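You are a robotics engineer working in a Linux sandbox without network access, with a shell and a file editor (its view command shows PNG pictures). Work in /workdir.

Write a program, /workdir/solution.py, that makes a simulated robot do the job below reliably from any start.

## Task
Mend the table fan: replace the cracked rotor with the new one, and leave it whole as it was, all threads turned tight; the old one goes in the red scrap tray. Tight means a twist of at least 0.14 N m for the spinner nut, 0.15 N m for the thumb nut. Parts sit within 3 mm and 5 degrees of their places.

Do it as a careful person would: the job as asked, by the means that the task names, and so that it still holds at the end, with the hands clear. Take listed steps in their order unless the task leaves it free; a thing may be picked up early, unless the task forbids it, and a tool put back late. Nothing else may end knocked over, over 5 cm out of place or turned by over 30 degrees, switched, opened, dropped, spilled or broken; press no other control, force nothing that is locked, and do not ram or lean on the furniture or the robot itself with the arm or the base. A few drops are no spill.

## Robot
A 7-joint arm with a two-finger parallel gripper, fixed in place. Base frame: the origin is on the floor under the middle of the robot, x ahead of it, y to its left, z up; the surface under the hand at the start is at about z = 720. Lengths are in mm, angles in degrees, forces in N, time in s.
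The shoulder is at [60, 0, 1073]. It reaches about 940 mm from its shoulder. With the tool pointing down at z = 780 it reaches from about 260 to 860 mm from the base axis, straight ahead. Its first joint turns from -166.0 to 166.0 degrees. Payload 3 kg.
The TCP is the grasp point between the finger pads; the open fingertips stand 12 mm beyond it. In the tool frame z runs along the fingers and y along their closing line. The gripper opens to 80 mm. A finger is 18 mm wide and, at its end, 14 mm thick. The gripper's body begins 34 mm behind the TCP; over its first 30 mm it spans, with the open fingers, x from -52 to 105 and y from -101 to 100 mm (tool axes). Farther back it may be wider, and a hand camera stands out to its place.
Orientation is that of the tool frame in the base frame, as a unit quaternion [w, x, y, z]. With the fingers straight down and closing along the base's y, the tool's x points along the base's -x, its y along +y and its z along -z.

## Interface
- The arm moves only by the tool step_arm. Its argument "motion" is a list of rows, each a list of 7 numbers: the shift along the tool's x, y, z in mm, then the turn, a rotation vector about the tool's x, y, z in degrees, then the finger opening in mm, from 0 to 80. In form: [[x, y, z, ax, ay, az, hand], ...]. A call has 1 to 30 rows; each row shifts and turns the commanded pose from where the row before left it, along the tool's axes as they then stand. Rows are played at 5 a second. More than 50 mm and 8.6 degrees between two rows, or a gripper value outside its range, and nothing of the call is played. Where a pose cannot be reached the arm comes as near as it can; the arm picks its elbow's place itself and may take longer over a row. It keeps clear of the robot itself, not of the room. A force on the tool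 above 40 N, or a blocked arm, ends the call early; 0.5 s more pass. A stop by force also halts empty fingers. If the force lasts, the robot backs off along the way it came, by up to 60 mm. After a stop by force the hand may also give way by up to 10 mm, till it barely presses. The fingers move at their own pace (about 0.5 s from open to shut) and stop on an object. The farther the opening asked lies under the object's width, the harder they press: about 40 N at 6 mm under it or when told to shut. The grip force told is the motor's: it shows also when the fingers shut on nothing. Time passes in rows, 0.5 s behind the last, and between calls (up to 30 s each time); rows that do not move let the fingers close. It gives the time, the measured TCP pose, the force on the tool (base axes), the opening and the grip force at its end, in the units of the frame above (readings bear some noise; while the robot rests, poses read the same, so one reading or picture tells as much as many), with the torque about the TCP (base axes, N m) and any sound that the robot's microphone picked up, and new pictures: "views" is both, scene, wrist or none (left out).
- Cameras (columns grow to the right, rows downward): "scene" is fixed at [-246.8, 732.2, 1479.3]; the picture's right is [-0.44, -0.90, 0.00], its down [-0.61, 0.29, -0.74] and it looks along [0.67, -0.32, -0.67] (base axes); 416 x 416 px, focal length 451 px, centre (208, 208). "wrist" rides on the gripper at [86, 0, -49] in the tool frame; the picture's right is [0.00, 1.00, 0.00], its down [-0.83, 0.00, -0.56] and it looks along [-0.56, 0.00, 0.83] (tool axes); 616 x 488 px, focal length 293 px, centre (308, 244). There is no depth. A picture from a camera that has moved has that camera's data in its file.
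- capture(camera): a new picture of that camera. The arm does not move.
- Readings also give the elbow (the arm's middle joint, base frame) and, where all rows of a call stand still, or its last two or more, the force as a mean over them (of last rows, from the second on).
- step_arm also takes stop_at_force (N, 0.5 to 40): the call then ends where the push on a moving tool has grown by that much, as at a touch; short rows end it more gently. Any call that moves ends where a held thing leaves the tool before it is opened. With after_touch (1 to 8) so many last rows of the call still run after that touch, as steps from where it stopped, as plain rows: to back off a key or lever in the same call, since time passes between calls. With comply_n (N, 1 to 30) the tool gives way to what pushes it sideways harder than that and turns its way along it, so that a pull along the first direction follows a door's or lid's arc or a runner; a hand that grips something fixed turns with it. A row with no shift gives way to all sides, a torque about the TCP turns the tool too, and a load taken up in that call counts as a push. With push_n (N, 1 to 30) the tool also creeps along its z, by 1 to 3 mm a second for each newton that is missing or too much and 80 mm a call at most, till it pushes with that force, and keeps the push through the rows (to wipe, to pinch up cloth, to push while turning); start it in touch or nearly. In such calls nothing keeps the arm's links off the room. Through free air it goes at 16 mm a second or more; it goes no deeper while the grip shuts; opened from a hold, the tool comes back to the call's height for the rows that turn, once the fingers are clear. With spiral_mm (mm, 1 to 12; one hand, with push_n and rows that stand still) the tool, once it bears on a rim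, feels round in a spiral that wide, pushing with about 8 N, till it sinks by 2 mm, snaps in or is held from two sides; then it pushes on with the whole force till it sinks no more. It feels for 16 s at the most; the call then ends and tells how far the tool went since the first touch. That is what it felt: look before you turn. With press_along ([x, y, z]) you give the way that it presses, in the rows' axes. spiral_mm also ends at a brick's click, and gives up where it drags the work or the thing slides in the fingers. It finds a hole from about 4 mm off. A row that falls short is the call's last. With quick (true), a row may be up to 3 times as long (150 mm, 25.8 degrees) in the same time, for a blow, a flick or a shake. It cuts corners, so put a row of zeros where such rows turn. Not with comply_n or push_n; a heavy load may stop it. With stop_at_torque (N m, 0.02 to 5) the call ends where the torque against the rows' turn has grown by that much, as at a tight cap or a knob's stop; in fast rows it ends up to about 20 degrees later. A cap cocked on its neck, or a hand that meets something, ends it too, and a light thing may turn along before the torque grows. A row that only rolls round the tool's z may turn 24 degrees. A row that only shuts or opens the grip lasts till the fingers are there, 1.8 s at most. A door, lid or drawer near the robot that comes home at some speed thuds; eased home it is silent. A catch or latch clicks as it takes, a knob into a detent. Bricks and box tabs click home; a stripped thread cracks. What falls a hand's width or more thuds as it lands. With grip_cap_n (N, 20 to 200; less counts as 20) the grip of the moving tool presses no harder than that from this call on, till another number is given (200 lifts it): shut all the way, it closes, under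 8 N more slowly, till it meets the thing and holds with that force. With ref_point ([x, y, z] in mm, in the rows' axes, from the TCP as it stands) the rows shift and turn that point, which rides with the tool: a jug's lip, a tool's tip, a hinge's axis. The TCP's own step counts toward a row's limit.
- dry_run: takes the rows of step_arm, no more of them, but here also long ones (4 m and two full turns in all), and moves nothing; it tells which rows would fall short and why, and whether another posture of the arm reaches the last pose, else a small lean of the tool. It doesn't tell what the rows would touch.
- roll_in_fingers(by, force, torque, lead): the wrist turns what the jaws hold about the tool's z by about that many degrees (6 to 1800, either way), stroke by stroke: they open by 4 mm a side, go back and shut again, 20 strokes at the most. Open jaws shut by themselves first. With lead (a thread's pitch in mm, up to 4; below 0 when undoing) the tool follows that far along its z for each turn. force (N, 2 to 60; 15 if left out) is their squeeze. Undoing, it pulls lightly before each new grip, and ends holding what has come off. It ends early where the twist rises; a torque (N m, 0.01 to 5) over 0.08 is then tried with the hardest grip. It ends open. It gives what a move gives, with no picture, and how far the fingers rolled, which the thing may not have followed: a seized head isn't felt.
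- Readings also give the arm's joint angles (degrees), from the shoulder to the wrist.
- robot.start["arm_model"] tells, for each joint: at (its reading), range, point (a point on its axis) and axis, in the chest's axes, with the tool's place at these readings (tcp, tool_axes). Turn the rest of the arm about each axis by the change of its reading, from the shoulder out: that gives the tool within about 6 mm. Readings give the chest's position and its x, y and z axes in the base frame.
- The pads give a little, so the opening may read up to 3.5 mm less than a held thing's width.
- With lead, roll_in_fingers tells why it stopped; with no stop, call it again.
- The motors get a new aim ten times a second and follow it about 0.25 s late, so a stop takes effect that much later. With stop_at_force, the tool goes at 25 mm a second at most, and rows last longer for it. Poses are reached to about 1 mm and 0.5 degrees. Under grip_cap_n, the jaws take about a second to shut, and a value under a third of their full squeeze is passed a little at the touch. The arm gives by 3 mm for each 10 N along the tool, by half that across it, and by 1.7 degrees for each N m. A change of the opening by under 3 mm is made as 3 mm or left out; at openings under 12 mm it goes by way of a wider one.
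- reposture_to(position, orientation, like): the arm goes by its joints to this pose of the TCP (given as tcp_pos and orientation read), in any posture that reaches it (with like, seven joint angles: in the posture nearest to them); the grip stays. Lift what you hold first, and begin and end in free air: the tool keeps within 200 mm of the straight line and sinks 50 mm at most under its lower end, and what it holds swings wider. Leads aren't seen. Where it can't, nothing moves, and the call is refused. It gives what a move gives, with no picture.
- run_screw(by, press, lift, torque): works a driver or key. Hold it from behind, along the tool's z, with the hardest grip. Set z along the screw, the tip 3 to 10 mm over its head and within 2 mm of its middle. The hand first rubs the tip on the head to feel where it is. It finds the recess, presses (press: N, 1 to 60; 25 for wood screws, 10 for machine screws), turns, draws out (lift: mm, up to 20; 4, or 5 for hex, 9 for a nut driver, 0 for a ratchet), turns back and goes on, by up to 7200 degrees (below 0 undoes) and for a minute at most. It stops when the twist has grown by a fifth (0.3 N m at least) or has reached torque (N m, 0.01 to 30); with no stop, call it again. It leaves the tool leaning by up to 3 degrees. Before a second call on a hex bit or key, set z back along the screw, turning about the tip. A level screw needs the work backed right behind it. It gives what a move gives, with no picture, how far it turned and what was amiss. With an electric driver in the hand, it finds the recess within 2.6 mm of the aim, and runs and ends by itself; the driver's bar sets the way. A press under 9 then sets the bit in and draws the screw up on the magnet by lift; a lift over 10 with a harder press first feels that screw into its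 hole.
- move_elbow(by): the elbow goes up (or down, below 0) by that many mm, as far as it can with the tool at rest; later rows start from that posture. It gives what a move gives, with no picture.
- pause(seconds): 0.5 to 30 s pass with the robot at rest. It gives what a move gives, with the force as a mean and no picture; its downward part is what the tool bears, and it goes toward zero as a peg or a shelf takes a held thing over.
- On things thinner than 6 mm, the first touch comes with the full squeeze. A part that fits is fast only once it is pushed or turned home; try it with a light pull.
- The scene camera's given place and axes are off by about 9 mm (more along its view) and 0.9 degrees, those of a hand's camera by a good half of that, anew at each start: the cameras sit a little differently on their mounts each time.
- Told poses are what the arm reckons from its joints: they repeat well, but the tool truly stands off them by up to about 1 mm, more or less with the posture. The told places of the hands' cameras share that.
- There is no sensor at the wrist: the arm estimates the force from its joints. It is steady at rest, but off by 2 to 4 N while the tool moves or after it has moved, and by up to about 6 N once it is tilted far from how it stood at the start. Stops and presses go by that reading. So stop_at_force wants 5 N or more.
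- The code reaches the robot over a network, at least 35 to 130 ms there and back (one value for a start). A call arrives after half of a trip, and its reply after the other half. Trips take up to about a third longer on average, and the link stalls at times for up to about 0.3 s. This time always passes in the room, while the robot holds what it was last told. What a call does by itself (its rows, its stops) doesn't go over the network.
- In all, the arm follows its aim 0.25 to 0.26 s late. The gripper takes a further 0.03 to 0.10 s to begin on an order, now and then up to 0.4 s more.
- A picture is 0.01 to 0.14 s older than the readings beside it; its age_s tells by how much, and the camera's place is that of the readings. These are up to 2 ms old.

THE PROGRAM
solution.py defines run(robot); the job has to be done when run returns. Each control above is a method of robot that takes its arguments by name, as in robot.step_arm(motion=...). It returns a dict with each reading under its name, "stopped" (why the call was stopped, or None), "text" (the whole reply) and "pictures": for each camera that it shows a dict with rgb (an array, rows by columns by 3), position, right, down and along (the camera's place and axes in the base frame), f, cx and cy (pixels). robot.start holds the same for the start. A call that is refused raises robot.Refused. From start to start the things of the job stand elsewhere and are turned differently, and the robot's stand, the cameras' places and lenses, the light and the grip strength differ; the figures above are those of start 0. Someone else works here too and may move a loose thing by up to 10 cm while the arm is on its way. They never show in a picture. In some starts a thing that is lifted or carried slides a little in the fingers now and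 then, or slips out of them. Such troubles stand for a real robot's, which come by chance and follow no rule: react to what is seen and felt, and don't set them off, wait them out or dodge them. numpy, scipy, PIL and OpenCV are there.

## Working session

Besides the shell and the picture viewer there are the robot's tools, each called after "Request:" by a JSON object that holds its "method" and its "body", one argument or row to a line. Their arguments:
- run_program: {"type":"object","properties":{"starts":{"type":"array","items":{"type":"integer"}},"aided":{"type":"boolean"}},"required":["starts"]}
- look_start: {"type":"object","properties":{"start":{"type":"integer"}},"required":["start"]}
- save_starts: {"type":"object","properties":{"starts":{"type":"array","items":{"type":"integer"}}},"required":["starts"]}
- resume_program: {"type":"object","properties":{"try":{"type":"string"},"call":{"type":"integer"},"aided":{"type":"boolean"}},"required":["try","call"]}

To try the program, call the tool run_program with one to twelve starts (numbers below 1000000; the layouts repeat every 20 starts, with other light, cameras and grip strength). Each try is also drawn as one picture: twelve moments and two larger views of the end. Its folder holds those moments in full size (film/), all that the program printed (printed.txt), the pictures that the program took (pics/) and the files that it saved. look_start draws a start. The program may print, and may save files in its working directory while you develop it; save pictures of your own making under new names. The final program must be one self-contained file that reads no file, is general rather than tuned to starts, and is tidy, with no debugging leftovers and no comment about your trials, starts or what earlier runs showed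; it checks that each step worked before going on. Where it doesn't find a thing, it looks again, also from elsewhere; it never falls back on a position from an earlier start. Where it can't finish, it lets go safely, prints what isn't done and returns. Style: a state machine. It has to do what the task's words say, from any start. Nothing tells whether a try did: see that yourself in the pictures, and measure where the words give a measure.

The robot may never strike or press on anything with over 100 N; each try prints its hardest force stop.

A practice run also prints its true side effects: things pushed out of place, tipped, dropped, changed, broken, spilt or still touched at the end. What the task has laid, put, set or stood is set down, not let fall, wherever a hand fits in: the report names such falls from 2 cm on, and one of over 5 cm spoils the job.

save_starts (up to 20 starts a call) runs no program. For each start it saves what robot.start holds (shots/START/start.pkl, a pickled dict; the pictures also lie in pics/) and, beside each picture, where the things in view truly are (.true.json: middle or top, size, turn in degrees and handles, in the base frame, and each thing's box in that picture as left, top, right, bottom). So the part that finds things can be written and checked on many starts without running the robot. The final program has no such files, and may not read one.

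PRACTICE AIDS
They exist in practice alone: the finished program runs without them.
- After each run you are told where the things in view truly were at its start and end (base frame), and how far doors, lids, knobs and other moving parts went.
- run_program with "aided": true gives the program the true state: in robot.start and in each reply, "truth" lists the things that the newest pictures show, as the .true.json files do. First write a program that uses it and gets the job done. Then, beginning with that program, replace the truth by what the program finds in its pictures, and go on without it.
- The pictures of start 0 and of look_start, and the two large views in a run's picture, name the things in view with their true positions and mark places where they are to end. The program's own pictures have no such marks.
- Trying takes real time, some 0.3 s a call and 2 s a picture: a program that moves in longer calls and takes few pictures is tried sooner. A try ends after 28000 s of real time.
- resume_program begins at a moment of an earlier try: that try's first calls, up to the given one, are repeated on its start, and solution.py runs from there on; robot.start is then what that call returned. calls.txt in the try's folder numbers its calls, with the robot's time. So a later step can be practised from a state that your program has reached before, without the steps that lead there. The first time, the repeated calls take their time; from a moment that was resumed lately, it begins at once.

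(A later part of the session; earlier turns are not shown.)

Request:
{"method": "run_program", "body": {
  "starts": [7,13,2,16,1,9],
  "aided": true
}}

```text
start 7: the program ran to its end; ended at 816 s after 419 calls; force stops 0; side effects: none; picture: runs/009_start7/film.png
truly, at the start (base frame, mm): new rotor middle [56.0, 686.0, 739.0], turned -171.0 degrees; front grille middle [316.0, 415.0, 875.0], turned -45.0 degrees; spinner nut middle [308.0, 407.0, 856.0], turned -45.0 degrees; thumb nut middle [388.0, 487.0, 867.0], turned -45.0 degrees; thumb nut middle [197.0, 436.0, 867.0], turned -45.0 degrees; thumb nut middle [337.0, 296.0, 867.0], turned -45.0 degrees; cracked rotor middle [312.0, 408.0, 827.0], turned -45.0 degrees; fan scrap top [494.0, 199.0, 724.0], turned -28.0 degrees; teal table fan middle [316.0, 415.0, 794.0], turned -45.0 degrees; red scrap tray middle [494.0, 199.0, 737.0], turned -28.0 degrees; leaflet middle [554.0, 614.0, 853.0], turned -45.0 degrees
truly, at the end (base frame, mm): new rotor middle [93.0, 706.0, 739.0], turned -112.0 degrees; front grille middle [71.0, 478.0, 740.0], turned -75.0 degrees; spinner nut middle [645.0, 95.0, 729.0], turned 167.0 degrees; thumb nut middle [555.0, -19.0, 728.0], turned 14.0 degrees; thumb nut middle [209.0, 635.0, 728.0], turned -44.0 degrees; thumb nut middle [220.0, 715.0, 728.0], turned 167.0 degrees; cracked rotor middle [498.0, 196.0, 743.0], turned -121.0 degrees; fan scrap top [494.0, 199.0, 724.0], turned -28.0 degrees; teal table fan middle [316.0, 416.0, 794.0], turned -42.0 degrees
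#328 put_on: the fan is not seen where it was
#335 find_fan: a thing is not seen anywhere near its place
#345 put_on: the fan is not seen where it was
#352 find_fan: a thing is not seen anywhere near its place
#369 put_on: the fan is not seen where it was
#376 find_fan: a thing is not seen anywhere near its place
#388 put_on: the fan is not seen where it was
#395 find_fan: a thing is not seen anywhere near its place
#405 put_on: the fan is not seen where it was
Stopped, because the fan is not seen where it was. Not done:
- the new rotor is still to go to the fan
- the spinner nut is still to go to the fan
- the grille is still to go to the fan
- the thumb nut is still to go to the fan
- the thumb nut is still to go to the fan
- the thumb nut is still to go to the fan

start 13: the program ran to its end; ended at 1624 s after 1133 calls; force stops 0; side effects: none; picture: runs/009_start13/film.png
truly, at the start (base frame, mm): new rotor middle [200.0, 596.0, 739.0], turned -51.0 degrees; front grille middle [422.0, 379.0, 875.0], turned -45.0 degrees; spinner nut middle [414.0, 371.0, 856.0], turned -45.0 degrees; thumb nut middle [494.0, 452.0, 867.0], turned -45.0 degrees; thumb nut middle [304.0, 401.0, 867.0], turned -45.0 degrees; thumb nut middle [443.0, 261.0, 867.0], turned -45.0 degrees; cracked rotor middle [418.0, 373.0, 827.0], turned -45.0 degrees; fan scrap top [576.0, 157.0, 724.0], turned -45.0 degrees; teal table fan middle [422.0, 380.0, 794.0], turned -45.0 degrees; red scrap tray middle [576.0, 157.0, 737.0], turned -45.0 degrees
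truly, at the end (base frame, mm): new rotor middle [424.0, 375.0, 827.0], turned -6.0 degrees; front grille middle [-18.0, 664.0, 740.0], turned -39.0 degrees; spinner nut middle [421.0, 371.0, 856.0], turned -59.0 degrees; thumb nut middle [176.0, 435.0, 728.0], turned 97.0 degrees; thumb nut middle [355.0, 610.0, 728.0], turned 134.0 degrees; cracked rotor middle [578.0, 154.0, 743.0], turned -112.0 degrees; fan scrap top [576.0, 157.0, 724.0], turned -45.0 degrees; teal table fan middle [429.0, 380.0, 794.0], turned -37.0 degrees; red scrap tray middle [576.0, 157.0, 737.0], turned -45.0 degrees; leaflet middle [660.0, 633.0, 853.0], turned -50.0 degrees
#242 unscrew: the spinner nut is not seen on its thread
#254 unscrew: the spinner nut is not seen on its thread
#475 tighten: the spinner nut does not come tight
#560 tighten: the spinner nut does not come tight
#639 tighten: the spinner nut does not come tight
#719 tighten: the spinner nut does not come tight
#801 tighten: the spinner nut does not come tight
#881 tighten: the spinner nut does not come tight
#963 tighten: the spinner nut does not come tight
#1047 tighten: the spinner nut does not come tight
#1129 tighten: the spinner nut does not come tight
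Stopped, because the spinner nut does not come tight. Not done:
- the spinner nut is still to go to the fan
- the grille is still to go to the fan
- the thumb nut is still to go to the fan
- the thumb nut is still to go to the fan
- the thumb nut is still to go to the fan

start 2: the program ran to its end; ended at 1716 s after 1127 calls; force stops 0; side effects: none; picture: runs/009_start2/film.png
truly, at the start (base frame, mm): new rotor middle [247.0, 701.0, 739.0], turned -89.0 degrees; front grille middle [528.0, 485.0, 875.0], turned -45.0 degrees; spinner nut middle [520.0, 477.0, 856.0], turned -45.0 degrees; thumb nut middle [600.0, 558.0, 867.0], turned -45.0 degrees; thumb nut middle [410.0, 507.0, 867.0], turned -45.0 degrees; thumb nut middle [549.0, 367.0, 867.0], turned -45.0 degrees; cracked rotor middle [524.0, 479.0, 827.0], turned -45.0 degrees; fan scrap top [725.0, 246.0, 724.0], turned -53.0 degrees
truly, at the end (base frame, mm): new rotor middle [524.0, 471.0, 827.0], turned -44.0 degrees; front grille middle [811.0, 25.0, 740.0], turned -37.0 degrees; spinner nut middle [520.0, 469.0, 856.0], turned -43.0 degrees; thumb nut middle [330.0, 591.0, 728.0], turned 38.0 degrees; thumb nut middle [280.0, 540.0, 728.0], turned 126.0 degrees; thumb nut middle [395.0, 676.0, 728.0], turned 141.0 degrees; cracked rotor middle [729.0, 243.0, 743.0], turned -115.0 degrees; fan scrap top [725.0, 246.0, 724.0], turned -53.0 degrees; teal table fan middle [527.0, 479.0, 794.0], turned -35.0 degrees; leaflet middle [751.0, 685.0, 853.0], turned -46.0 degrees; red scrap tray middle [725.0, 246.0, 737.0], turned -53.0 degrees
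#180 unscrew: the thumb nut is not seen on its thread
#193 unscrew: the thumb nut is not seen on its thread
#471 tighten: the spinner nut does not come tight
#549 tighten: the spinner nut does not come tight
#633 tighten: the spinner nut does not come tight
#717 tighten: the spinner nut does not come tight
#801 tighten: the spinner nut does not come tight
#880 tighten: the spinner nut does not come tight
#963 tighten: the spinner nut does not come tight
#1045 tighten: the spinner nut does not come tight
#1123 tighten: the spinner nut does not come tight
Stopped, because the spinner nut does not come tight. Not done:
- the spinner nut is still to go to the fan
- the grille is still to go to the fan
- the thumb nut is still to go to the fan
- the thumb nut is still to go to the fan
- the thumb nut is still to go to the fan

start 16: the program ran to its end; ended at 672 s after 340 calls; force stops 0; side effects: none; picture: runs/009_start16/film.png
truly, at the start (base frame, mm): new rotor middle [338.0, 604.0, 739.0], turned 31.0 degrees; front grille middle [563.0, 450.0, 875.0], turned -45.0 degrees; spinner nut middle [555.0, 442.0, 856.0], turned -45.0 degrees; thumb nut middle [636.0, 523.0, 867.0], turned -45.0 degrees; thumb nut middle [445.0, 471.0, 867.0], turned -45.0 degrees; thumb nut middle [585.0, 332.0, 867.0], turned -45.0 degrees; cracked rotor middle [559.0, 443.0, 827.0], turned -45.0 degrees; fan scrap top [828.0, 319.0, 724.0], turned -38.0 degrees; teal table fan middle [564.0, 450.0, 794.0], turned -45.0 degrees
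truly, at the end (base frame, mm): new rotor middle [338.0, 604.0, 739.0], turned 31.0 degrees; front grille middle [143.0, 724.0, 740.0], turned -38.0 degrees; spinner nut middle [785.0, 121.0, 729.0], turned -166.0 degrees; thumb nut middle [705.0, 110.0, 728.0], turned -150.0 degrees; thumb nut middle [610.0, 205.0, 728.0], turned -130.0 degrees; thumb nut middle [690.0, 191.0, 728.0], turned -141.0 degrees; cracked rotor middle [823.0, -3.0, 739.0], turned -105.0 degrees; fan scrap top [828.0, 319.0, 724.0], turned -38.0 degrees; red scrap tray middle [828.0, 319.0, 737.0], turned -38.0 degrees
#295 set_down: a thing is not seen anywhere near its place
#299 set_down: a thing is not seen anywhere near its place
#303 set_down: a thing is not seen anywhere near its place
#307 set_down: a thing is not seen anywhere near its place
#311 set_down: a thing is not seen anywhere near its place
#315 set_down: a thing is not seen anywhere near its place
#319 set_down: a thing is not seen anywhere near its place
#323 set_down: a thing is not seen anywhere near its place
#327 set_down: a thing is not seen anywhere near its place
Stopped, because a thing is not seen anywhere near its place. Not done:
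- the cracked rotor is still to go to the tray
- the new rotor is still to go to the fan
- the spinner nut is still to go to the fan
- the grille is still to go to the fan
- the thumb nut is still to go to the fan
- the thumb nut is still to go to the fan
- the thumb nut is still to go to the fan

start 1: the program ran to its end; ended at 900 s after 482 calls; force stops 0; side effects: none; picture: runs/009_start1/film.png
truly, at the start (base frame, mm): new rotor middle [32.0, 552.0, 739.0], turned 84.0 degrees; front grille middle [351.0, 379.0, 875.0], turned -45.0 degrees; spinner nut middle [343.0, 371.0, 856.0], turned -45.0 degrees; thumb nut middle [424.0, 452.0, 867.0], turned -45.0 degrees; thumb nut middle [233.0, 401.0, 867.0], turned -45.0 degrees; thumb nut middle [372.0, 261.0, 867.0], turned -45.0 degrees; cracked rotor middle [347.0, 373.0, 827.0], turned -45.0 degrees; fan scrap top [594.0, 158.0, 724.0], turned -40.0 degrees; teal table fan middle [351.0, 380.0, 794.0], turned -45.0 degrees; leaflet middle [503.0, 585.0, 853.0], turned -50.0 degrees
truly, at the end (base frame, mm): new rotor middle [51.0, 534.0, 739.0], turned 134.0 degrees; front grille middle [151.0, 759.0, 740.0], turned -36.0 degrees; spinner nut middle [450.0, 64.0, 729.0], turned 162.0 degrees; thumb nut middle [115.0, 421.0, 728.0], turned -168.0 degrees; thumb nut middle [195.0, 569.0, 728.0], turned -94.0 degrees; thumb nut middle [380.0, 141.0, 728.0], turned -120.0 degrees; cracked rotor middle [596.0, 156.0, 743.0], turned -120.0 degrees; fan scrap top [594.0, 158.0, 724.0], turned -40.0 degrees; teal table fan middle [355.0, 381.0, 794.0], turned -36.0 degrees
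#240 unscrew: the spinner nut is not seen on its thread
#253 unscrew: the spinner nut is not seen on its thread
#267 unscrew: the spinner nut is not seen on its thread
#358 put_on: the fan is not seen where it was
#382 put_on: the fan is not seen where it was
#391 put_on: the fan is not seen where it was
#408 put_on: the fan is not seen where it was
#417 put_on: the fan is not seen where it was
#430 put_on: the fan is not seen where it was
#439 put_on: the fan is not seen where it was
#461 put_on: the fan is not seen where it was
#470 put_on: the fan is not seen where it was
Stopped, because the fan is not seen where it was. Not done:
- the new rotor is still to go to the fan
- the spinner nut is still to go to the fan
- the grille is still to go to the fan
- the thumb nut is still to go to the fan
- the thumb nut is still to go to the fan
- the thumb nut is still to go to the fan

start 9: the program ran to its end; ended at 1570 s after 1110 calls; force stops 4, the hardest at 40 N; side effects: none; picture: runs/009_start9/film.png
truly, at the start (base frame, mm): new rotor middle [129.0, 598.0, 739.0], turned 58.0 degrees; front grille middle [422.0, 379.0, 875.0], turned -45.0 degrees; spinner nut middle [414.0, 371.0, 856.0], turned -45.0 degrees; thumb nut middle [494.0, 452.0, 867.0], turned -45.0 degrees; thumb nut middle [304.0, 401.0, 867.0], turned -45.0 degrees; thumb nut middle [443.0, 261.0, 867.0], turned -45.0 degrees; cracked rotor middle [418.0, 373.0, 827.0], turned -45.0 degrees; fan scrap top [747.0, 235.0, 724.0], turned -27.0 degrees
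truly, at the end (base frame, mm): new rotor middle [411.0, 371.0, 827.0], turned 98.0 degrees; front grille middle [635.0, 16.0, 740.0], turned -54.0 degrees; spinner nut middle [415.0, 369.0, 856.0], turned -85.0 degrees; thumb nut middle [286.0, 575.0, 728.0], turned -122.0 degrees; thumb nut middle [175.0, 441.0, 728.0], turned 83.0 degrees; cracked rotor middle [749.0, 232.0, 743.0], turned -117.0 degrees; fan scrap top [747.0, 235.0, 724.0], turned -27.0 degrees; teal table fan middle [422.0, 378.0, 794.0], turned -40.0 degrees; leaflet middle [528.0, 657.0, 853.0], turned -44.0 degrees; red scrap tray middle [747.0, 235.0, 737.0], turned -27.0 degrees
#297 set_down: the tray has moved
#305 set_down: the tray has moved
#313 set_down: the tray has moved
#466 tighten: the spinner nut does not come tight
#542 tighten: the spinner nut does not come tight
#623 tighten: the spinner nut does not come tight
#707 tighten: the spinner nut does not come tight
#787 tighten: the spinner nut does not come tight
#862 tighten: the spinner nut does not come tight
#945 tighten: the spinner nut does not come tight
#1023 tighten: the spinner nut does not come tight
#1106 tighten: the spinner nut does not come tight
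Stopped, because the spinner nut does not come tight. Not done:
- the spinner nut is still to go to the fan
- the grille is still to go to the fan
- the thumb nut is still to go to the fan
- the thumb nut is still to go to the fan
- the thumb nut is still to go to the fan
```

```bash
cd /workdir && ls runs && grep -v "^      fit look" runs/009_start13/log.txt | awk '/^TIGHTEN/{c++} c==1' | head -48 | cut -c1-190
```

```text
002_start7
003_start7
004_start7
005_start7
006_start1
006_start13
006_start7
007_start1
007_start13
007_start14
007_start17
007_start7
007_start9
008_start0
008_start1
008_start11
008_start12
008_start16
008_start18
008_start19
008_start2
008_start3
008_start4
008_start6
008_start8
009_start1
009_start13
009_start16
009_start2
009_start7
009_start9
TIGHTEN #408 rt3791 spinner nut THREAD > FAN
  #409 821s 13rf [422.8 372.3 864.6   0.3   0.2 112.3] F [-1.4  3.3  1.0] Tz0.02 w38.5 ff0.1 T(423 372 b847 y-22 t0) 
  #410 822s 1r [422.5 372.1 864.9   0.2   0.3 112.4] F [-2.4  3.2  0.8] Tz-0.1 w30.8 ff32.8 T(423 372 b847 y-21 t0) 
  #411 825s 11rt [422.8 372.2 864.7   0.3   0.1  80.2] F [-1.7  2.9  0.7] Tz-0.08 w30.6 ff32.9 T(423 372 b846 y-54 t0) STOP stopped in row 10: the torque grew by the amount asked; the comman
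  #412 826s 1r [422.9 372.2 864.8   0.2   0.1  80.2] F [-1.7  1.4 -1.0] Tz0.16 w38.5 ff0.0 T(423 372 b846 y-54 t0) 
  #413 827s 2rf [422.9 372.5 862.6   0.2   0.2  90.8] F [-1.6  2.8  1.3] Tz0.03 w38.5 ff0.1 T(423 372 b846 y-54 t0) 
    = wrench -0.24
  #414 828s LOOK135 [422.8 372.6 862.8   0.2   0.2  90.6] F [-1.4  2.9  1.3] Tz0.04 w38.5 ff0.1 T(423 372 b846 y-54 t0) 
      fit follow_fan housing [422.7 371.9 854.5  -0.2   0.1  53.0] 0.93
      fit rise_on_thread spinner [ 0.1  0.1 -0.2  0.0  0.0  0.0] 1.00
      fit rise_on_thread spinner [ 0.1  0.1 -0.1  0.0  0.0  0.0] 1.00
      fit rise_on_thread spinner [-0.0  0.0  5.0  0.0  0.0  0.0] 0.35
    = rise_on_thread -0.17
  #415 829s 3rf [422.8 371.7 864.3  -0.3  -0.1 113.0] F [-0.2  2.2  0.1] Tz0.09 w38.5 ff0.1 T(423 372 b846 y-54 t0) 
  #416 830s 1r [422.6 371.7 864.5  -0.3  -0.1 112.8] F [0.4 2.5 0.1] Tz-0.04 w31.0 ff33.7 T(423 372 b846 y-54 t0) 
  #417 831s 11rt [422.6 371.7 864.6  -0.4   0.0 106.8] F [-2.5  2.3 -1.2] Tz-0.19 w31.0 ff32.6 T(423 372 b846 y-60 t0) STOP stopped in row 3: the torque grew by the amount asked; the command
  #418 832s 1r [422.6 371.7 864.5  -0.4   0.0 107.2] F [-2.3  2.9 -0.6] Tz0.0 w38.9 ff0.0 T(423 372 b846 y-60 t0) 
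  #419 834s 3rf [423.2 372.4 862.5   0.2  -0.1  90.6] F [-1.1  2.1  1.0] Tz0.07 w38.9 ff0.0 T(423 372 b846 y-60 t0) 
  #420 834s 1rf [422.7 371.3 862.0  -0.3  -0.0  90.8] F [-0.7  1.5 -0.7] Tz-0.03 w38.9 ff0.1 T(423 372 b846 y-60 t0) 
    = wrench -0.19
  #421 835s LOOK136 [422.7 371.3 862.0  -0.4   0.1  91.0] F [-0.7  1.7 -0.5] Tz-0.03 w38.9 ff0.1 T(423 372 b846 y-60 t0) 
      fit follow_fan housing [422.8 372.0 854.6  -0.2   0.1  53.0] 0.92
      fit rise_on_thread spinner [ 0.1  0.0 -0.0  0.0  0.0  0.0] 0.95
      fit rise_on_thread spinner [ 0.1 -0.0 -0.0  0.0  0.0  0.0] 0.95
      fit rise_on_thread spinner [ 0.0 -0.0  3.7  0.0  0.0  0.0] 0.34
    = rise_on_thread -0.04
  #422 836s 3rf [422.8 372.4 864.4   0.1  -0.1 112.8] F [-1.5  1.5 -0.2] Tz0.14 w38.9 ff0.0 T(423 372 b846 y-60 t0) 
  #423 838s 1r [422.3 372.3 865.6   0.1  -0.1 112.7] F [-1.4  2.0 -0.4] Tz-0.02 w30.6 ff33.0 T(423 372 b846 y-60 t0) 
  #424 839s 11rt [422.4 372.2 865.6   0.0  -0.2 110.0] F [-1.8  1.5 -2.2] Tz0.01 w30.8 ff32.9 T(423 372 b846 y-59 t0) STOP stopped in row 3: the torque grew by the amount asked; the commande
  #425 840s 1r [422.4 372.3 865.6   0.0  -0.2 110.0] F [-2.1  1.7 -1.9] Tz0.15 w38.9 ff0.0 T(423 372 b846 y-59 t0) 
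  #426 841s 3rf [422.8 372.2 862.8   0.0  -0.2  90.6] F [-2.0  2.2  1.4] Tz0.02 w38.9 ff0.0 T(423 372 b846 y-59 t0) 
    = wrench -0.14
  #427 842s LOOK137 [422.9 372.2 863.0   0.0  -0.2  90.6] F [-2.1  2.2  1.5] Tz0.02 w38.9 ff0.1 T(423 372 b846 y-59 t0) 
      fit follow_fan housing [422.5 372.0 854.7  -0.2   0.1  53.0] 0.93
      fit rise_on_thread spinner [ 0.1  0.1 -0.1  0.0  0.0  0.0] 0.97
      fit rise_on_thread spinner [ 0.1  0.1 -0.1  0.0  0.0  0.0] 0.95
      fit rise_on_thread spinner [ 0.0 -0.0  3.1  0.0  0.0  0.0] 0.36
    = rise_on_thread -0.11
  #428 843s 3rf [423.0 371.7 864.2   0.2   0.4 112.8] F [-2.7  4.3 -0.3] Tz0.04 w38.9 ff0.0 T(423 372 b846 y-59 t0) 
  #429 844s 1rf [421.9 371.8 865.1   0.0  -0.2 112.8] F [-2.2  3.6 -2.2] Tz-0.07 w38.9 ff0.0 T(423 372 b846 y-59 t0) 
  #430 845s 1r [422.6 372.1 865.1   0.0  -0.2 112.7] F [-0.1  3.7 -1.6] Tz0.0 w30.6 ff33.2 T(423 372 b846 y-59 t0) 
  #431 846s 11rt [422.5 372.4 864.7  -0.1  -0.2 109.5] F [-0.1  1.0 -0.4] Tz-0.17 w30.8 ff32.7 T(423 372 b846 y-59 t0) STOP stopped in row 3: the torque grew by the amount asked; the command
  #432 847s 1r [422.4 372.4 864.8  -0.1  -0.2 109.4] F [-1.1  1.9 -1.5] Tz0.02 w38.9 ff0.0 T(422 372 b846 y-59 t0) 
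  #433 848s 3rf [422.6 371.8 862.9  -0.2  -0.2  90.6] F [-1.4  2.4 -0.3] Tz0.15 w38.9 ff0.0 T(422 372 b846 y-59 t0) 
    = wrench -0.19
  #434 849s LOOK138 [422.6 371.6 862.7  -0.2  -0.2  91.0] F [-1.7  2.1 -0.8] Tz0.14 w38.9 ff0.0 T(422 372 b846 y-59 t0) 
      fit follow_fan housing [421.9 371.5 854.7  -0.2   0.1  53.0] 0.94
      fit rise_on_thread spinner [ 0.1  0.0 -0.1  0.0  0.0  0.0] 1.00
```

```bash
cd /workdir && for s in 13 2 9; do echo start $s; grep "= wrench" runs/009_start$s/log.txt | awk '{printf "%s ",$3}' | cut -c1-330; echo; awk '/^SCREW_ON/{c++} c==1' runs/009_start$s/log.txt | grep "= rise" | head -16 | awk '{printf "%s ",$3}'; echo; done; grep -h "STOP" runs/009_start9/log.txt | grep -v "as much as was asked\|torque grew" | cut -c1-220 | head
```

```text
start 13
-0.02 0.02 -0.01 0.20 -0.24 -0.19 -0.14 -0.19 -0.12 -0.21 -0.07 -0.12 0.01 -0.18 -0.14 -0.27 -0.06 -0.10 -0.12 -0.26 -0.18 -0.20 -0.03 -0.25 -0.33 -0.13 -0.05 -0.17 -0.01 -0.25 -0.21 -0.14 -0.05 -0.04 -0.17 -0.17 -0.24 -0.10 -0.05 -0.10 -0.18 -0.17 0.07 -0.06 -0.07 -0.28 -0.29 -0.12 -0.33 -0.11 -0.11 0.13 -0.06 -0.33 -0.15 -0.16

6.48 5.73 4.89 4.20 3.58 2.75 2.68 2.54 1.73 0.88 0.06 -0.17 -0.04 -0.11 -0.14 -0.07 
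start 2
0.03 -0.04 0.11 -0.05 -0.15 -0.18 -0.14 -0.20 -0.11 -0.18 -0.31 -0.19 -0.24 -0.16 -0.05 -0.12 -0.23 -0.19 -0.23 -0.14 -0.18 -0.04 -0.22 -0.18 -0.02 -0.22 -0.15 -0.16 -0.13 -0.30 -0.23 -0.24 -0.16 -0.20 -0.06 -0.05 -0.18 -0.15 -0.25 -0.23 -0.26 -0.03 -0.28 -0.09 -0.19 -0.20 -0.26 -0.11 -0.17 -0.24 -0.18 -0.14 -0.09 -0.06 -0.08 -0

6.62 5.79 4.97 4.13 3.40 2.53 1.72 1.06 0.28 -0.01 0.00 0.09 -0.00 0.04 0.01 0.02 
start 9
0.01 0.01 -0.01 -0.13 0.09 -0.10 -0.14 -0.03 -0.25 -0.09 -0.18 0.01 -0.15 -0.17 -0.06 -0.15 -0.05 -0.16 -0.14 0.03 -0.01 -0.04 -0.14 -0.09 -0.06 -0.15 -0.13 -0.15 -0.16 -0.09 -0.01 -0.09 -0.11 -0.07 -0.19 -0.20 -0.05 -0.11 -0.16 -0.13 -0.26 -0.09 -0.15 -0.14 -0.13 -0.08 -0.09 -0.20 -0.11 -0.10 -0.10 -0.11 -0.18 -0.31 0.01 -0.10 

6.73 5.81 5.03 4.26 3.53 2.75 1.88 1.11 0.39 -0.01 0.05 -0.01 0.04 -0.07 -0.02 -0.01 
  #430 826s 1r [415.2 369.3 864.5  -0.3   0.0 109.4] F [-0.7  0.4 -0.2] Tz0.1 w35.8 ff0.1 T(416 370 b846 y-82 t0) STOP stopped in row 1: the force on the tool passed its limit at 40 N (the readi
  #457 852s 1r [414.9 369.1 864.8  -0.2   0.1 110.0] F [-0.5 -0.3  0.0] Tz0.06 w35.5 ff0.0 T(416 370 b846 y-81 t0) STOP stopped in row 1: the force on the tool passed its limit at 40 N (the readi
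  #564 976s 1r [414.3 369.1 864.5  -0.1   0.1 111.8] F [ 0.9 -1.1 -0.4] Tz-0.04 w35.8 ff0.0 T(415 370 b846 y-83 t0) STOP stopped in row 1: the force on the tool passed its limit at 40 N (the readi
  #901 1345s 1r [414.3 368.9 864.3  -0.1  -0.2 110.4] F [1.0 0.5 1.8] Tz-0.03 w38.8 ff0.1 T(415 369 b846 y-85 t0) STOP stopped in row 1: the force on the tool passed its limit at 40 N (the readi
```

```bash
cd /workdir && ls && cat build.sh && wc -l src/* dev/* && cat src/a_base.py
```

```text
build.sh
dev
pics
runs
shots
solution.py
src
start0
tmp
#!/bin/sh
cd /workdir
if [ "$1" = final ]; then cat src/a_base.py src/b_arm.py src/c_table.py src/d_job.py > solution.py
else cat src/a_base.py src/b_arm.py src/c_table.py src/d_job.py dev/hook.py $1 > solution.py; fi
cat src/a_base.py src/b_arm.py src/c_table.py src/d_job.py > tmp/lib.py
python3 -m pyflakes tmp/lib.py 2>/dev/null; python3 -c "import ast;ast.parse(open('solution.py').read())"; wc -l tmp/lib.py
   540 src/a_base.py
    98 src/b_arm.py
    85 src/c_table.py
   619 src/d_job.py
    35 dev/ba.py
    24 dev/e1.py
    13 dev/e2.py
    25 dev/e3.py
    20 dev/e4.py
    61 dev/e5.py
   107 dev/e6.py
    13 dev/g1.py
    14 dev/g2.py
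    13 dev/g3.py
    57 dev/geo.py
    51 dev/hook.py
    46 dev/k1.py
    69 dev/k2.py
    19 dev/k3.py
    81 dev/k4.py
    41 dev/k5.py
    42 dev/k6.py
    28 dev/m1.py
    23 dev/m2.py
    16 dev/m3.py
    73 dev/mock.py
    11 dev/mont.py
    41 dev/s1.py
    20 dev/t1.py
    17 dev/t2.py
    34 dev/t3.py
    16 dev/t4.py
    94 dev/v0.py
    54 dev/xlib.py
  2500 total
"""Mend the table fan: swap its cracked rotor for the new one and close it up tight.

All parts are found with the wrist camera, by fitting their known outlines to the
edges in a picture. A pose is (x, y, z, tilt about x, tilt about y, yaw) in mm and
degrees. A part's origin is the middle of its underside; the fan's is the middle of
its housing's rim, with x toward a stud; the hand's is the TCP, with z up along the
fingers and x the way the camera looks.
"""
from contextlib import suppress
from dataclasses import dataclass
from enum import Enum, auto
from typing import Callable, Optional

import cv2
import numpy as np
from scipy.ndimage import map_coordinates
from scipy.optimize import least_squares
from scipy.spatial.transform import Rotation

# The robot.
SHOULDER = np.array([60.0, 0.0])
TABLE_Z = 720.0         # as told; measured when the camera is calibrated
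EASY_REACH = 770.0      # from the shoulder's axis, with the fingers upright at the table
FINGER_TIP = 9.9        # where the pads are seen to end beyond the TCP

# The fan.
RIM_HEIGHT = 135.0      # housing's rim over the table
FAN_RADIUS = 130.0      # over its lugs and pivots
FAN_TOP = 40.0          # grille's knob over the rim
STUD_CIRCLE = 114.0
TRAY_FLOOR = 4.0
TRAY_SIDE = 222.0

UP = np.array([0.0, 0.0, 1.0])
ORIGIN = np.zeros(6)
FLIP = np.diag([-1.0, 1.0, -1.0])   # between the hand's axes and the tool's


class Trouble(Exception):
    """A step cannot be finished."""


class FanLost(Trouble):
    """The fan is not seen where it was."""


class Slipped(Trouble):
    """The part has left the fingers."""


# --------------------------------------------------------------------- poses

def unit(v):
    return v / np.maximum(np.linalg.norm(v, axis=-1, keepdims=True), 1e-9)


def radial(degrees):
    a = np.radians(degrees)
    return np.stack([np.cos(a), np.sin(a), np.zeros_like(a)], -1)


def wrap(angle, period=360.0):
    return (angle + period / 2) % period - period / 2


def nearest(angle, to, period):
    return to + wrap(angle - to, period)


def heading(v):
    return np.degrees(np.arctan2(v[1], v[0]))


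def bearing(place):
    return heading(place[:2] - SHOULDER)


def apart(a, b):
    return np.linalg.norm(np.asarray(a)[..., :2] - np.asarray(b)[..., :2], axis=-1)


def upright(place, z, yaw=0.0):
    return np.array([place[0], place[1], z, 0.0, 0.0, yaw])


def raised(pose, dz):
    return pose + [0, 0, dz, 0, 0, 0]


def tilt_of(pose):
    return np.hypot(pose[3], pose[4])


def turn(yaw):
    c, s = np.cos(np.radians(yaw)), np.sin(np.radians(yaw))
    return np.array([[c, -s, 0], [s, c, 0], [0, 0, 1]])


def axes_of(pose):
    return cv2.Rodrigues(np.radians([pose[3], pose[4], 0.0]))[0] @ turn(pose[5])


def pose_of(origin, axes, near_yaw):
    yaw = heading([axes[0, 0] + axes[1, 1], axes[1, 0] - axes[0, 1]])
    tilt = Rotation.from_matrix(axes @ turn(-yaw)).as_rotvec(degrees=True)
    return np.r_[origin, tilt[:2], nearest(yaw, near_yaw, 360)]


def points_of(pose, points):
    return pose[:3] + np.asarray(points) @ axes_of(pose).T


def compose(a, b):
    return pose_of(points_of(a, b[:3]), axes_of(a) @ axes_of(b), a[5] + b[5])


def invert(pose):
    back = axes_of(pose).T
    return pose_of(-back @ pose[:3], back, -pose[5])


def relative(frame, pose):
    return compose(invert(frame), pose)


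# ------------------------------------------------------------------ outlines
# An outline is a function of the eye's place in the part's axes. It gives a list
# of (points, tangents, cue): the cue falls from the left of a tangent to its right.

CUES = {
    "white": (0.0, 0.3, 0.7),
    "light": (0.33, 0.34, 0.33),
    "dark": (-0.33, -0.34, -0.33),
    "teal": (-1.0, 0.5, 0.5),
    "red": (0.7, -0.7, 0.0),
    "yellow": (0.1, 0.9, -0.8),
}


def arc(radius, z, angles, cue, centre=(0, 0, 0), way=1):
    out = radial(angles)
    points = centre + out * np.reshape(radius, (-1, 1)) + UP * np.reshape(z, (-1, 1))
    return points, way * np.cross(UP, out), cue


def line(a, b, count, cue, way=1):
    a, b = np.asarray(a, float), np.asarray(b, float)
    return np.linspace(a, b, count), np.tile(way * unit(b - a), (count, 1)), cue


def rod(eye, points, tangents, radius, cue):
    side = radius * unit(np.cross(tangents, eye - points))
    return np.r_[points + side, points - side], np.r_[tangents, -tangents], cue


def near_side(eye, radius):
    """Middle and half width, in degrees, of the side of an upright cylinder that the eye sees."""
    return heading(eye), np.degrees(np.arccos(min(1.0, radius / np.hypot(*eye[:2]))))


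def flanks(eye, radius, low, high, cue):
    middle, half = near_side(eye, radius)
    feet = [(way, radius * radial(middle + way * half)) for way in (1, -1)]
    return [line(foot + UP * low, foot + UP * high, 6, cue, way) for way, foot in feet]


def rim_angles(eye):
    """Angles round the rim between the studs, and where its outer wall faces the eye."""
    angles = np.arange(0.0, 360.0, 3.0)
    angles = angles[abs(wrap(angles, 120)) > 9]
    return angles, radial(angles) @ eye > 101


def grille_rim(eye):
    angles, wall = rim_angles(eye)
    return [arc(np.where(wall, 101.4, 101.8), np.where(wall, -0.7, 5.65), angles, "white")]


def grille_outline(eye):
    spokes = np.arange(24) * 15.0
    out = radial(spokes)
    steep = out[apart(out * 85, eye) < 1.1 * eye[2]]
    edges = grille_rim(eye) + [rod(eye, *arc(59.8, 19.55, spokes + 7.5, "")[:2], 1.24, "white")]
    for wires, radii, z70, slope in ((steep, (89, 85, 81), 21.95, -0.641),
                                     (out, (70, 66, 54, 48), 19.05, -0.055)):
        points = np.concatenate([wires * r + UP * (z70 + slope * (r - 70)) for r in radii])
        edges.append(rod(eye, points, np.tile(unit(wires + UP * slope), (len(radii), 1)), 1.28, "white"))
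    return edges


def eyelet_outline(eye):
    edges = []
    for angle in (0.0, 120.0, 240.0):
        centre = STUD_CIRCLE * radial(angle)
        round_it = angle + np.linspace(-110, 110, 15)
        wall = radial(round_it) @ (eye - centre) > 11
        edges.append(arc(11.0, np.where(wall, 0.0, 4.0), round_it, "white", centre))
    return edges


def housing_outline(eye):
    angles, wall = rim_angles(eye)
    edges = [arc(100.3, 0, angles[~wall], "teal"), arc(100.3, 0, angles[wall], "light"),
             arc(95.3, 0, np.arange(0.0, 360.0, 3.0), "light", way=-1)]
    return edges + lug_outline(eye)


def lug_outline(eye):
    edges = []
    for out in radial(np.array([0.0, 120.0, 240.0])):
        for way in (1, -1):
            side = way * np.cross(UP, out)
            inner, z = (109, -7.5) if eye @ side > 9 else (104, -2.0)
            ends = [out * r + side * 9.15 + UP * z for r in (inner, 115)]
            points, tangents, cue = line(*ends, 12, "teal", -way)
            edges.append((points + 1.4 * unit(np.cross(tangents, eye - points)), tangents, cue))
    return edges


def nut_outline(eye):
    middle, half = near_side(eye, 11.0)
    shoulders = np.r_[np.linspace(45, half, 4), np.linspace(-half, -45, 4)]
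    return flanks(eye, 11.0, 5, 14, "dark") + [
        arc(11.0, 15.0, middle + np.linspace(half, 360 - half, 25), "dark"),
        arc(11.0, 4.3, middle + shoulders, "dark"),
        arc(8.5, 0.0, middle + np.linspace(-35, 35, 9), "dark"),
        arc(3.05, 14.45, np.arange(0.0, 360.0, 20.0), "dark")]


def seated_nuts_outline(eye):
    seats = STUD_CIRCLE * radial(np.array([0.0, 120.0, 240.0])) + UP * 4
    return [(points + seat, tangents, cue) for seat in seats
            for points, tangents, cue in nut_outline(eye - seat)]


def spinner_outline(eye):
    middle, half = near_side(eye, 15.4)
    return flanks(eye, 15.4, 1, 11, "dark") + [
        arc(15.4, 0.25, middle + np.linspace(-half, half, 31), "dark"),
        arc(15.1, 15.6, middle + np.linspace(135, 225, 15), "dark")]


BLADE = np.array([[36.3, -22.6, 4.1], [59.2, -30.2, 4.0], [69.8, -27.3, 5.4],
                  [84.1, -10.8, 10.0], [87.2, 2.5, 13.2], [83.2, 16.0, 16.9],
                  [69.7, 27.5, 21.5], [62.2, 26.9, 22.9], [40.5, 13.5, 23.0]])

ROTOR_HULLS = [np.r_[BLADE * [1.05, 1.1, 1], [[12, -16, 2], [12, 16, 24]]] @ turn(72 * k).T for k in range(5)]
ROTOR_HULLS.append(np.concatenate([23 * radial(np.arange(12) * 30.0) + UP * z for z in (0, 38)]))


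def rotor_outline(cue):
    steps = np.diff(BLADE, axis=0)
    points = np.concatenate([BLADE[:-1] + share * steps for share in (0.25, 0.5, 0.75)])
    tangents = np.tile(unit(steps), (3, 1))
    points, tangents = (np.concatenate([v @ turn(72 * k).T for k in range(5)]) for v in (points, tangents))

    def outline(eye):
        at_hub_top = points + (eye - points) * ((34 - points[:, 2]) / (eye[2] - points[:, 2]))[:, None]
        seen = apart(at_hub_top, ORIGIN) > 24
        return [(points[seen], tangents[seen], cue), arc(4.25, 37.3, np.arange(0.0, 360.0, 15.0), "dark")]
    return outline


def tray_outline(eye):
    edges = []
    for out in radial(np.arange(4) * 90.0):
        wall = eye @ out > 108 + 0.07 * eye[2]
        middle = out * 108 + UP * 1.7 if wall else out * 110.5 + UP * 33.5
        side = 90 * np.cross(UP, out)
        edges.append(line(middle - side, middle + side, 20, "red"))
    return edges


def pad_outline(opening):
    def outline(_eye):
        edges = []
        for way in (1, -1):
            y = way * (opening / 2 + np.array([2.5, 7.5, 9.35]))
            edges.append(line((-9, y[0], -FINGER_TIP), (-9, y[1], -FINGER_TIP), 8, "dark", -way))
            edges.append(line((-9, y[2], -7), (-9, y[2], 4), 8, "dark", -way))
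        return edges
    return outline


# A blot is a rough top view for the first search: 1 where the cue is high, -1 where it is low.

def band(r, low, high):
    return ((r >= low) & (r < high)).astype(float)


def disc_blot(radius):
    return lambda r, _a: band(r, 0, radius) - band(r, radius + 8, radius + 14)


def grille_blot(r, _a):
    return band(r, 94, 102) - band(r, 84, 91) - band(r, 105, 111)


def housing_blot(r, _a):
    return band(r, 88, 99) - band(r, 102, 112)


def rotor_blot(r, a):
    off = abs(wrap(a, 72))
    return (band(r, 0, 20) + band(r, 40, 80) * (band(off, 0, 16) - band(off, 29, 37))
            - band(r, 93, 101) / 2)


def tray_blot(r, a):
    depth = r * np.cos(np.radians(wrap(a, 90)))
    return band(depth, 90, 108) - band(depth, 115, 133)


@dataclass(frozen=True)
class Look:
    """What a thing looks like."""
    outline: Callable
    blot: Callable
    cue: str
    level: float        # height of the blot over the thing's origin
    size: float         # half width of the blot
    period: float = 0   # the turn that repeats the blot; 0 for a round one


NUT_LOOK = Look(nut_outline, disc_blot(10), "dark", 8, 26)
SPINNER_LOOK = Look(spinner_outline, disc_blot(15), "dark", 9, 30)
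GRILLE_LOOK = Look(grille_outline, grille_blot, "white", 4, 112)
HOUSING_LOOK = Look(housing_outline, housing_blot, "teal", 0, 112)
NEW_ROTOR_LOOK = Look(rotor_outline("white"), rotor_blot, "white", 14, 102, 72)
OLD_ROTOR_LOOK = Look(rotor_outline("yellow"), rotor_blot, "yellow", 14, 102, 72)
TRAY_LOOK = Look(tray_outline, tray_blot, "red", 28, 170, 90)


# -------------------------------------------------------------------- vision

FINGER_HULL = np.array([[-10, -1, -11], [-10, 16, -11], [10, -1, -11], [10, -1, 9],
                        [-10, -1, 9], [10, 24, 34], [-11, 44, 34], [-11, 18, 8]], float)


class View:
    """A wrist picture, with the hand's pose and the camera's corrected place."""

    def __init__(self, picture, hand, opening, mount):
        self.hand, self.opening = hand, opening
        self.image = cv2.GaussianBlur(picture["rgb"].astype(np.float32), (0, 0), 0.7)
        self.focal = picture["f"]
        self.centre = np.array([picture["cx"], picture["cy"]]) - 0.5
        self.told_eye = np.array(picture["position"], float)
        self.told_axes = np.array([picture["right"], picture["down"], picture["along"]], float).T
        self.cues = {}
        self.remount(mount)
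        self.mask_fingers()

    def remount(self, mount):
        self.eye = self.told_eye + self.told_axes @ mount[:3]
        self.axes = self.told_axes @ cv2.Rodrigues(np.radians(mount[3:]))[0]

    def mask_fingers(self):
        self.clear = np.zeros(self.image.shape[:2], np.uint8)
        self.clear[3:-3, 3:-3] = 1
        for way in (1, -1):
            self.mask(self.hand, (FINGER_HULL + [0, self.opening / 2, 0]) * [1, way, 1])

    def mask(self, pose, hull):
        """Leave out what lies behind a convex body."""
        corners = np.round(self.project(points_of(pose, hull))).astype(np.int32)
        cv2.fillConvexPoly(self.clear, cv2.convexHull(corners), 0)

    def project(self, points):
        p = (points - self.eye) @ self.axes
        return p[..., :2] / np.maximum(p[..., 2:], 1e-3) * self.focal + self.centre

    def shows(self, pixels):
        index = np.clip(np.round(pixels), 0, np.array(self.clear.shape[::-1]) - 1).astype(int)
        return self.clear[index[..., 1], index[..., 0]] > 0

    def cue(self, name):
        if name not in self.cues:
            self.cues[name] = self.image @ np.array(CUES[name], np.float32)
        return self.cues[name]

    def from_above(self, xs, ys, z):
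        """Log colours on a level grid (rows along y), and where they are seen."""
        x, y = np.meshgrid(xs, ys)
        pixels = np.clip(self.project(np.dstack([x, y, np.full_like(x, z)])), -9, 9999).astype(np.float32)
        colours = cv2.remap(self.image, pixels[..., 0], pixels[..., 1], cv2.INTER_LINEAR)
        return np.log(colours + 8), self.shows(pixels)


class Edges:
    """The picture's edges next to an outline, sought up to reach pixels to each side."""

    def __init__(self, view, outline, pose, reach, behind_fingers=False):
        self.view, self.scale = view, max(reach / 4, 0.5)
        axes = axes_of(pose)
        steps = np.arange(-reach - 1, reach + 1.01, 0.5)
        found = []
        for points, tangents, cue in outline((view.eye - pose[:3]) @ axes):
            world = pose[:3] + points @ axes.T
            at = view.project(world)
            along = unit(view.project(world + 0.1 * tangents @ axes.T) - at)
            seen = view.shows(at) | behind_fingers
            at, across = at[seen], np.c_[-along[:, 1], along[:, 0]][seen]
            probes = at[:, None] + across[:, None] * steps[:, None]
            values = map_coordinates(view.cue(cue), [probes[..., 1], probes[..., 0]], order=1, mode="nearest")
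            fall = values[:, :-2] - values[:, 2:]
            before, here, after = fall[:, :-2], fall[:, 1:-1], fall[:, 2:]
            peak = (here >= before) & (here > after) & (view.shows(probes[:, 2:-2]) | behind_fingers)
            merit = peak * np.sqrt(np.maximum(here, 0)) * (1 - 0.4 * (steps[2:-2] / reach) ** 2)
            best = np.arange(len(at)), merit.argmax(1)
            bend = np.minimum(before[best] - 2 * here[best] + after[best], -1e-6)
            shift = steps[2:-2][best[1]] + np.clip(0.25 * (before[best] - after[best]) / bend, -0.5, 0.5)
            weight = (merit[best] > 0) * np.clip((here[best] - 2) / 8, 0, 1)
            found.append((points[seen], at + across * shift[:, None], across, weight))
        self.points, self.pixels, self.across, self.weight = (np.concatenate(c) for c in zip(*found))

    def misses(self, pose):
        return ((self.view.project(points_of(pose, self.points)) - self.pixels) * self.across).sum(1)

    def costs(self, pose):
        """Robust residuals. Neighbouring points err alike, so all count as a dozen."""
        miss = self.misses(pose) / self.scale
        return np.sign(miss) * np.sqrt(self.weight * np.log1p(miss ** 2) * 12 / max(len(miss), 12))

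    def support(self, pose):
        """The share of the outline in view that lies on an edge."""
        return np.sum((self.weight > 0.3) & (abs(self.misses(pose)) < 1.5)) / max(len(self.weight), 20)


def support(view, outline, pose):
    return Edges(view, outline, pose, 2).support(pose)


def fit(view, outline, guess, spread, frame=ORIGIN, reaches=(8, 4, 2)):
    """Pose (in frame) that lays the outline on the picture's edges, and its support.

    spread tells how far each number may be off the guess; 0 holds it.
    """
    spread = np.array(spread, float)
    free = spread > 0
    pose = guess.copy()

    def costs(values):
        pose[free] = values
        return np.r_[edges.costs(compose(frame, pose)), (values - guess[free]) / spread[free]]

    for reach in reaches:
        edges = Edges(view, outline, compose(frame, pose), reach)
        pose[free] = least_squares(costs, pose[free], max_nfev=12).x
    return pose, edges.support(compose(frame, pose))


def blot_cue(colours, name):
    red, green, blue = np.moveaxis(colours, -1, 0)
    return {"white": lambda: colours.min(-1), "dark": lambda: -colours.max(-1),
            "teal": lambda: green - red, "red": lambda: red - green,
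            "yellow": lambda: 2 * green - red / 2 - blue}[name]()


def scan(view, look, near, z, span):
    """Rough poses, best first, for a thing standing at height z within span of a place."""
    step = 2.0 if look.size < 150 else 4.0
    inner, outer = int(look.size / step), int((span + look.size) / step)
    offsets = np.arange(-outer, outer + 1) * step
    colours, seen = view.from_above(near[0] + offsets, near[1] + offsets, z + look.level)
    if not seen.any():
        return []
    values, seen = (blot_cue(colours, look.cue) * seen).astype(np.float32), seen.astype(np.float32)
    x, y = np.meshgrid(*[np.arange(-inner, inner + 1) * step] * 2)
    yaws = np.arange(0.0, look.period or 1, 6.0)
    scores = []
    for yaw in yaws:
        blot = look.blot(np.hypot(x, y), heading([x, y]) - yaw)
        means, cover = [], 1.0
        for side in (np.maximum(blot, 0), np.maximum(-blot, 0)):
            side = (side / side.sum()).astype(np.float32)
            share = cv2.matchTemplate(seen, side, cv2.TM_CCORR)
            means.append(cv2.matchTemplate(values, side, cv2.TM_CCORR) / np.maximum(share, 1e-3))
            cover = np.minimum(cover, share)
        scores.append((means[0] - means[1]) * np.clip(2.5 * cover - 0.5, 0, 1))
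    score, best_yaw = np.max(scores, 0), yaws[np.argmax(scores, 0)]
    poses = []
    for _ in range(10 if look.size < 50 else 4):
        row, col = np.unravel_index(score.argmax(), score.shape)
        if score[row, col] < 0.08:
            break
        poses.append(upright(near[:2] + offsets[[col + inner, row + inner]], z, best_yaw[row, col]))
        cv2.circle(score, (int(col), int(row)), 8, 0, -1)
    return poses


def best_turn(view, outline, pose, turns):
    poses = [pose + [0, 0, 0, 0, 0, angle] for angle in turns]
    return max(poses, key=lambda p: support(view, outline, p))


def refine(view, look, rough, loose=1.0, studs=eyelet_outline):
    """Exact pose from a rough one. loose widens the play in height and tilt."""
    spread = (10, 10, 0.7 * loose, 0.25 * loose, 0.25 * loose, 4 if look.period else 0)
    if look is GRILLE_LOOK:
        rough, _ = fit(view, grille_rim, rough, spread, reaches=(14, 8, 4))
        rough = best_turn(view, grille_outline, rough, np.arange(0, 15, 1.0))
        pose, share = fit(view, grille_outline, rough, spread[:5] + (2,), reaches=(4, 3, 2))
        return best_turn(view, studs, pose, np.arange(0, 120, 15)), share
    if look is HOUSING_LOOK:
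        rough, _ = fit(view, housing_outline, rough, spread, reaches=(12, 6))
        rough = best_turn(view, lug_outline, rough, np.arange(0, 120, 1.0))
        spread = spread[:5] + (2,)
    return fit(view, look.outline, rough, spread, reaches=(12, 6, 3, 2))


def find(view, look, near, z, span, least=0.6, **options):
    """Poses of the things of this look that stand upright at height z, best first."""
    fits = [refine(view, look, rough, **options) for rough in scan(view, look, near, z, span)]
    return [pose for pose, share in sorted(fits, key=lambda f: -f[1]) if share > least]


def calibrate(views, grilles):
    """The camera's offset on its mount and the fan's pose, from the grille's fitted poses."""
    marks = 100 * radial(np.arange(4) * 90.0)
    sights = [(points_of(pose, marks) - view.eye) @ view.axes for view, pose in zip(views, grilles)]
    pads = []

    def costs(values):
        mount, fan = values[:6], values[6:]
        parts = [mount / [5, 5, 5, 1, 1, 1], fan[3:5] / 0.15, [(fan[2] - TABLE_Z - RIM_HEIGHT) / 2]]
        for view, sight in zip(views, sights):
            view.remount(mount)
            parts.append((view.eye + sight @ view.axes.T - points_of(fan, marks)).ravel() / 0.35)
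        return np.concatenate(parts + [0.6 * edges.costs(edges.view.hand) for edges in pads])

    values = least_squares(costs, np.r_[ORIGIN, grilles[0]]).x
    for reach in (8, 3) if len(views) > 2 else ():
        costs(values)
        pads = [Edges(view, pad_outline(view.opening), view.hand, reach, True) for view in views]
        values = least_squares(costs, values).x
    error = 0.35 * np.std(costs(values)[9:9 + marks.size * len(views)])
    for view in views:
        view.mask_fingers()
    return values[:6], values[6:], error
```

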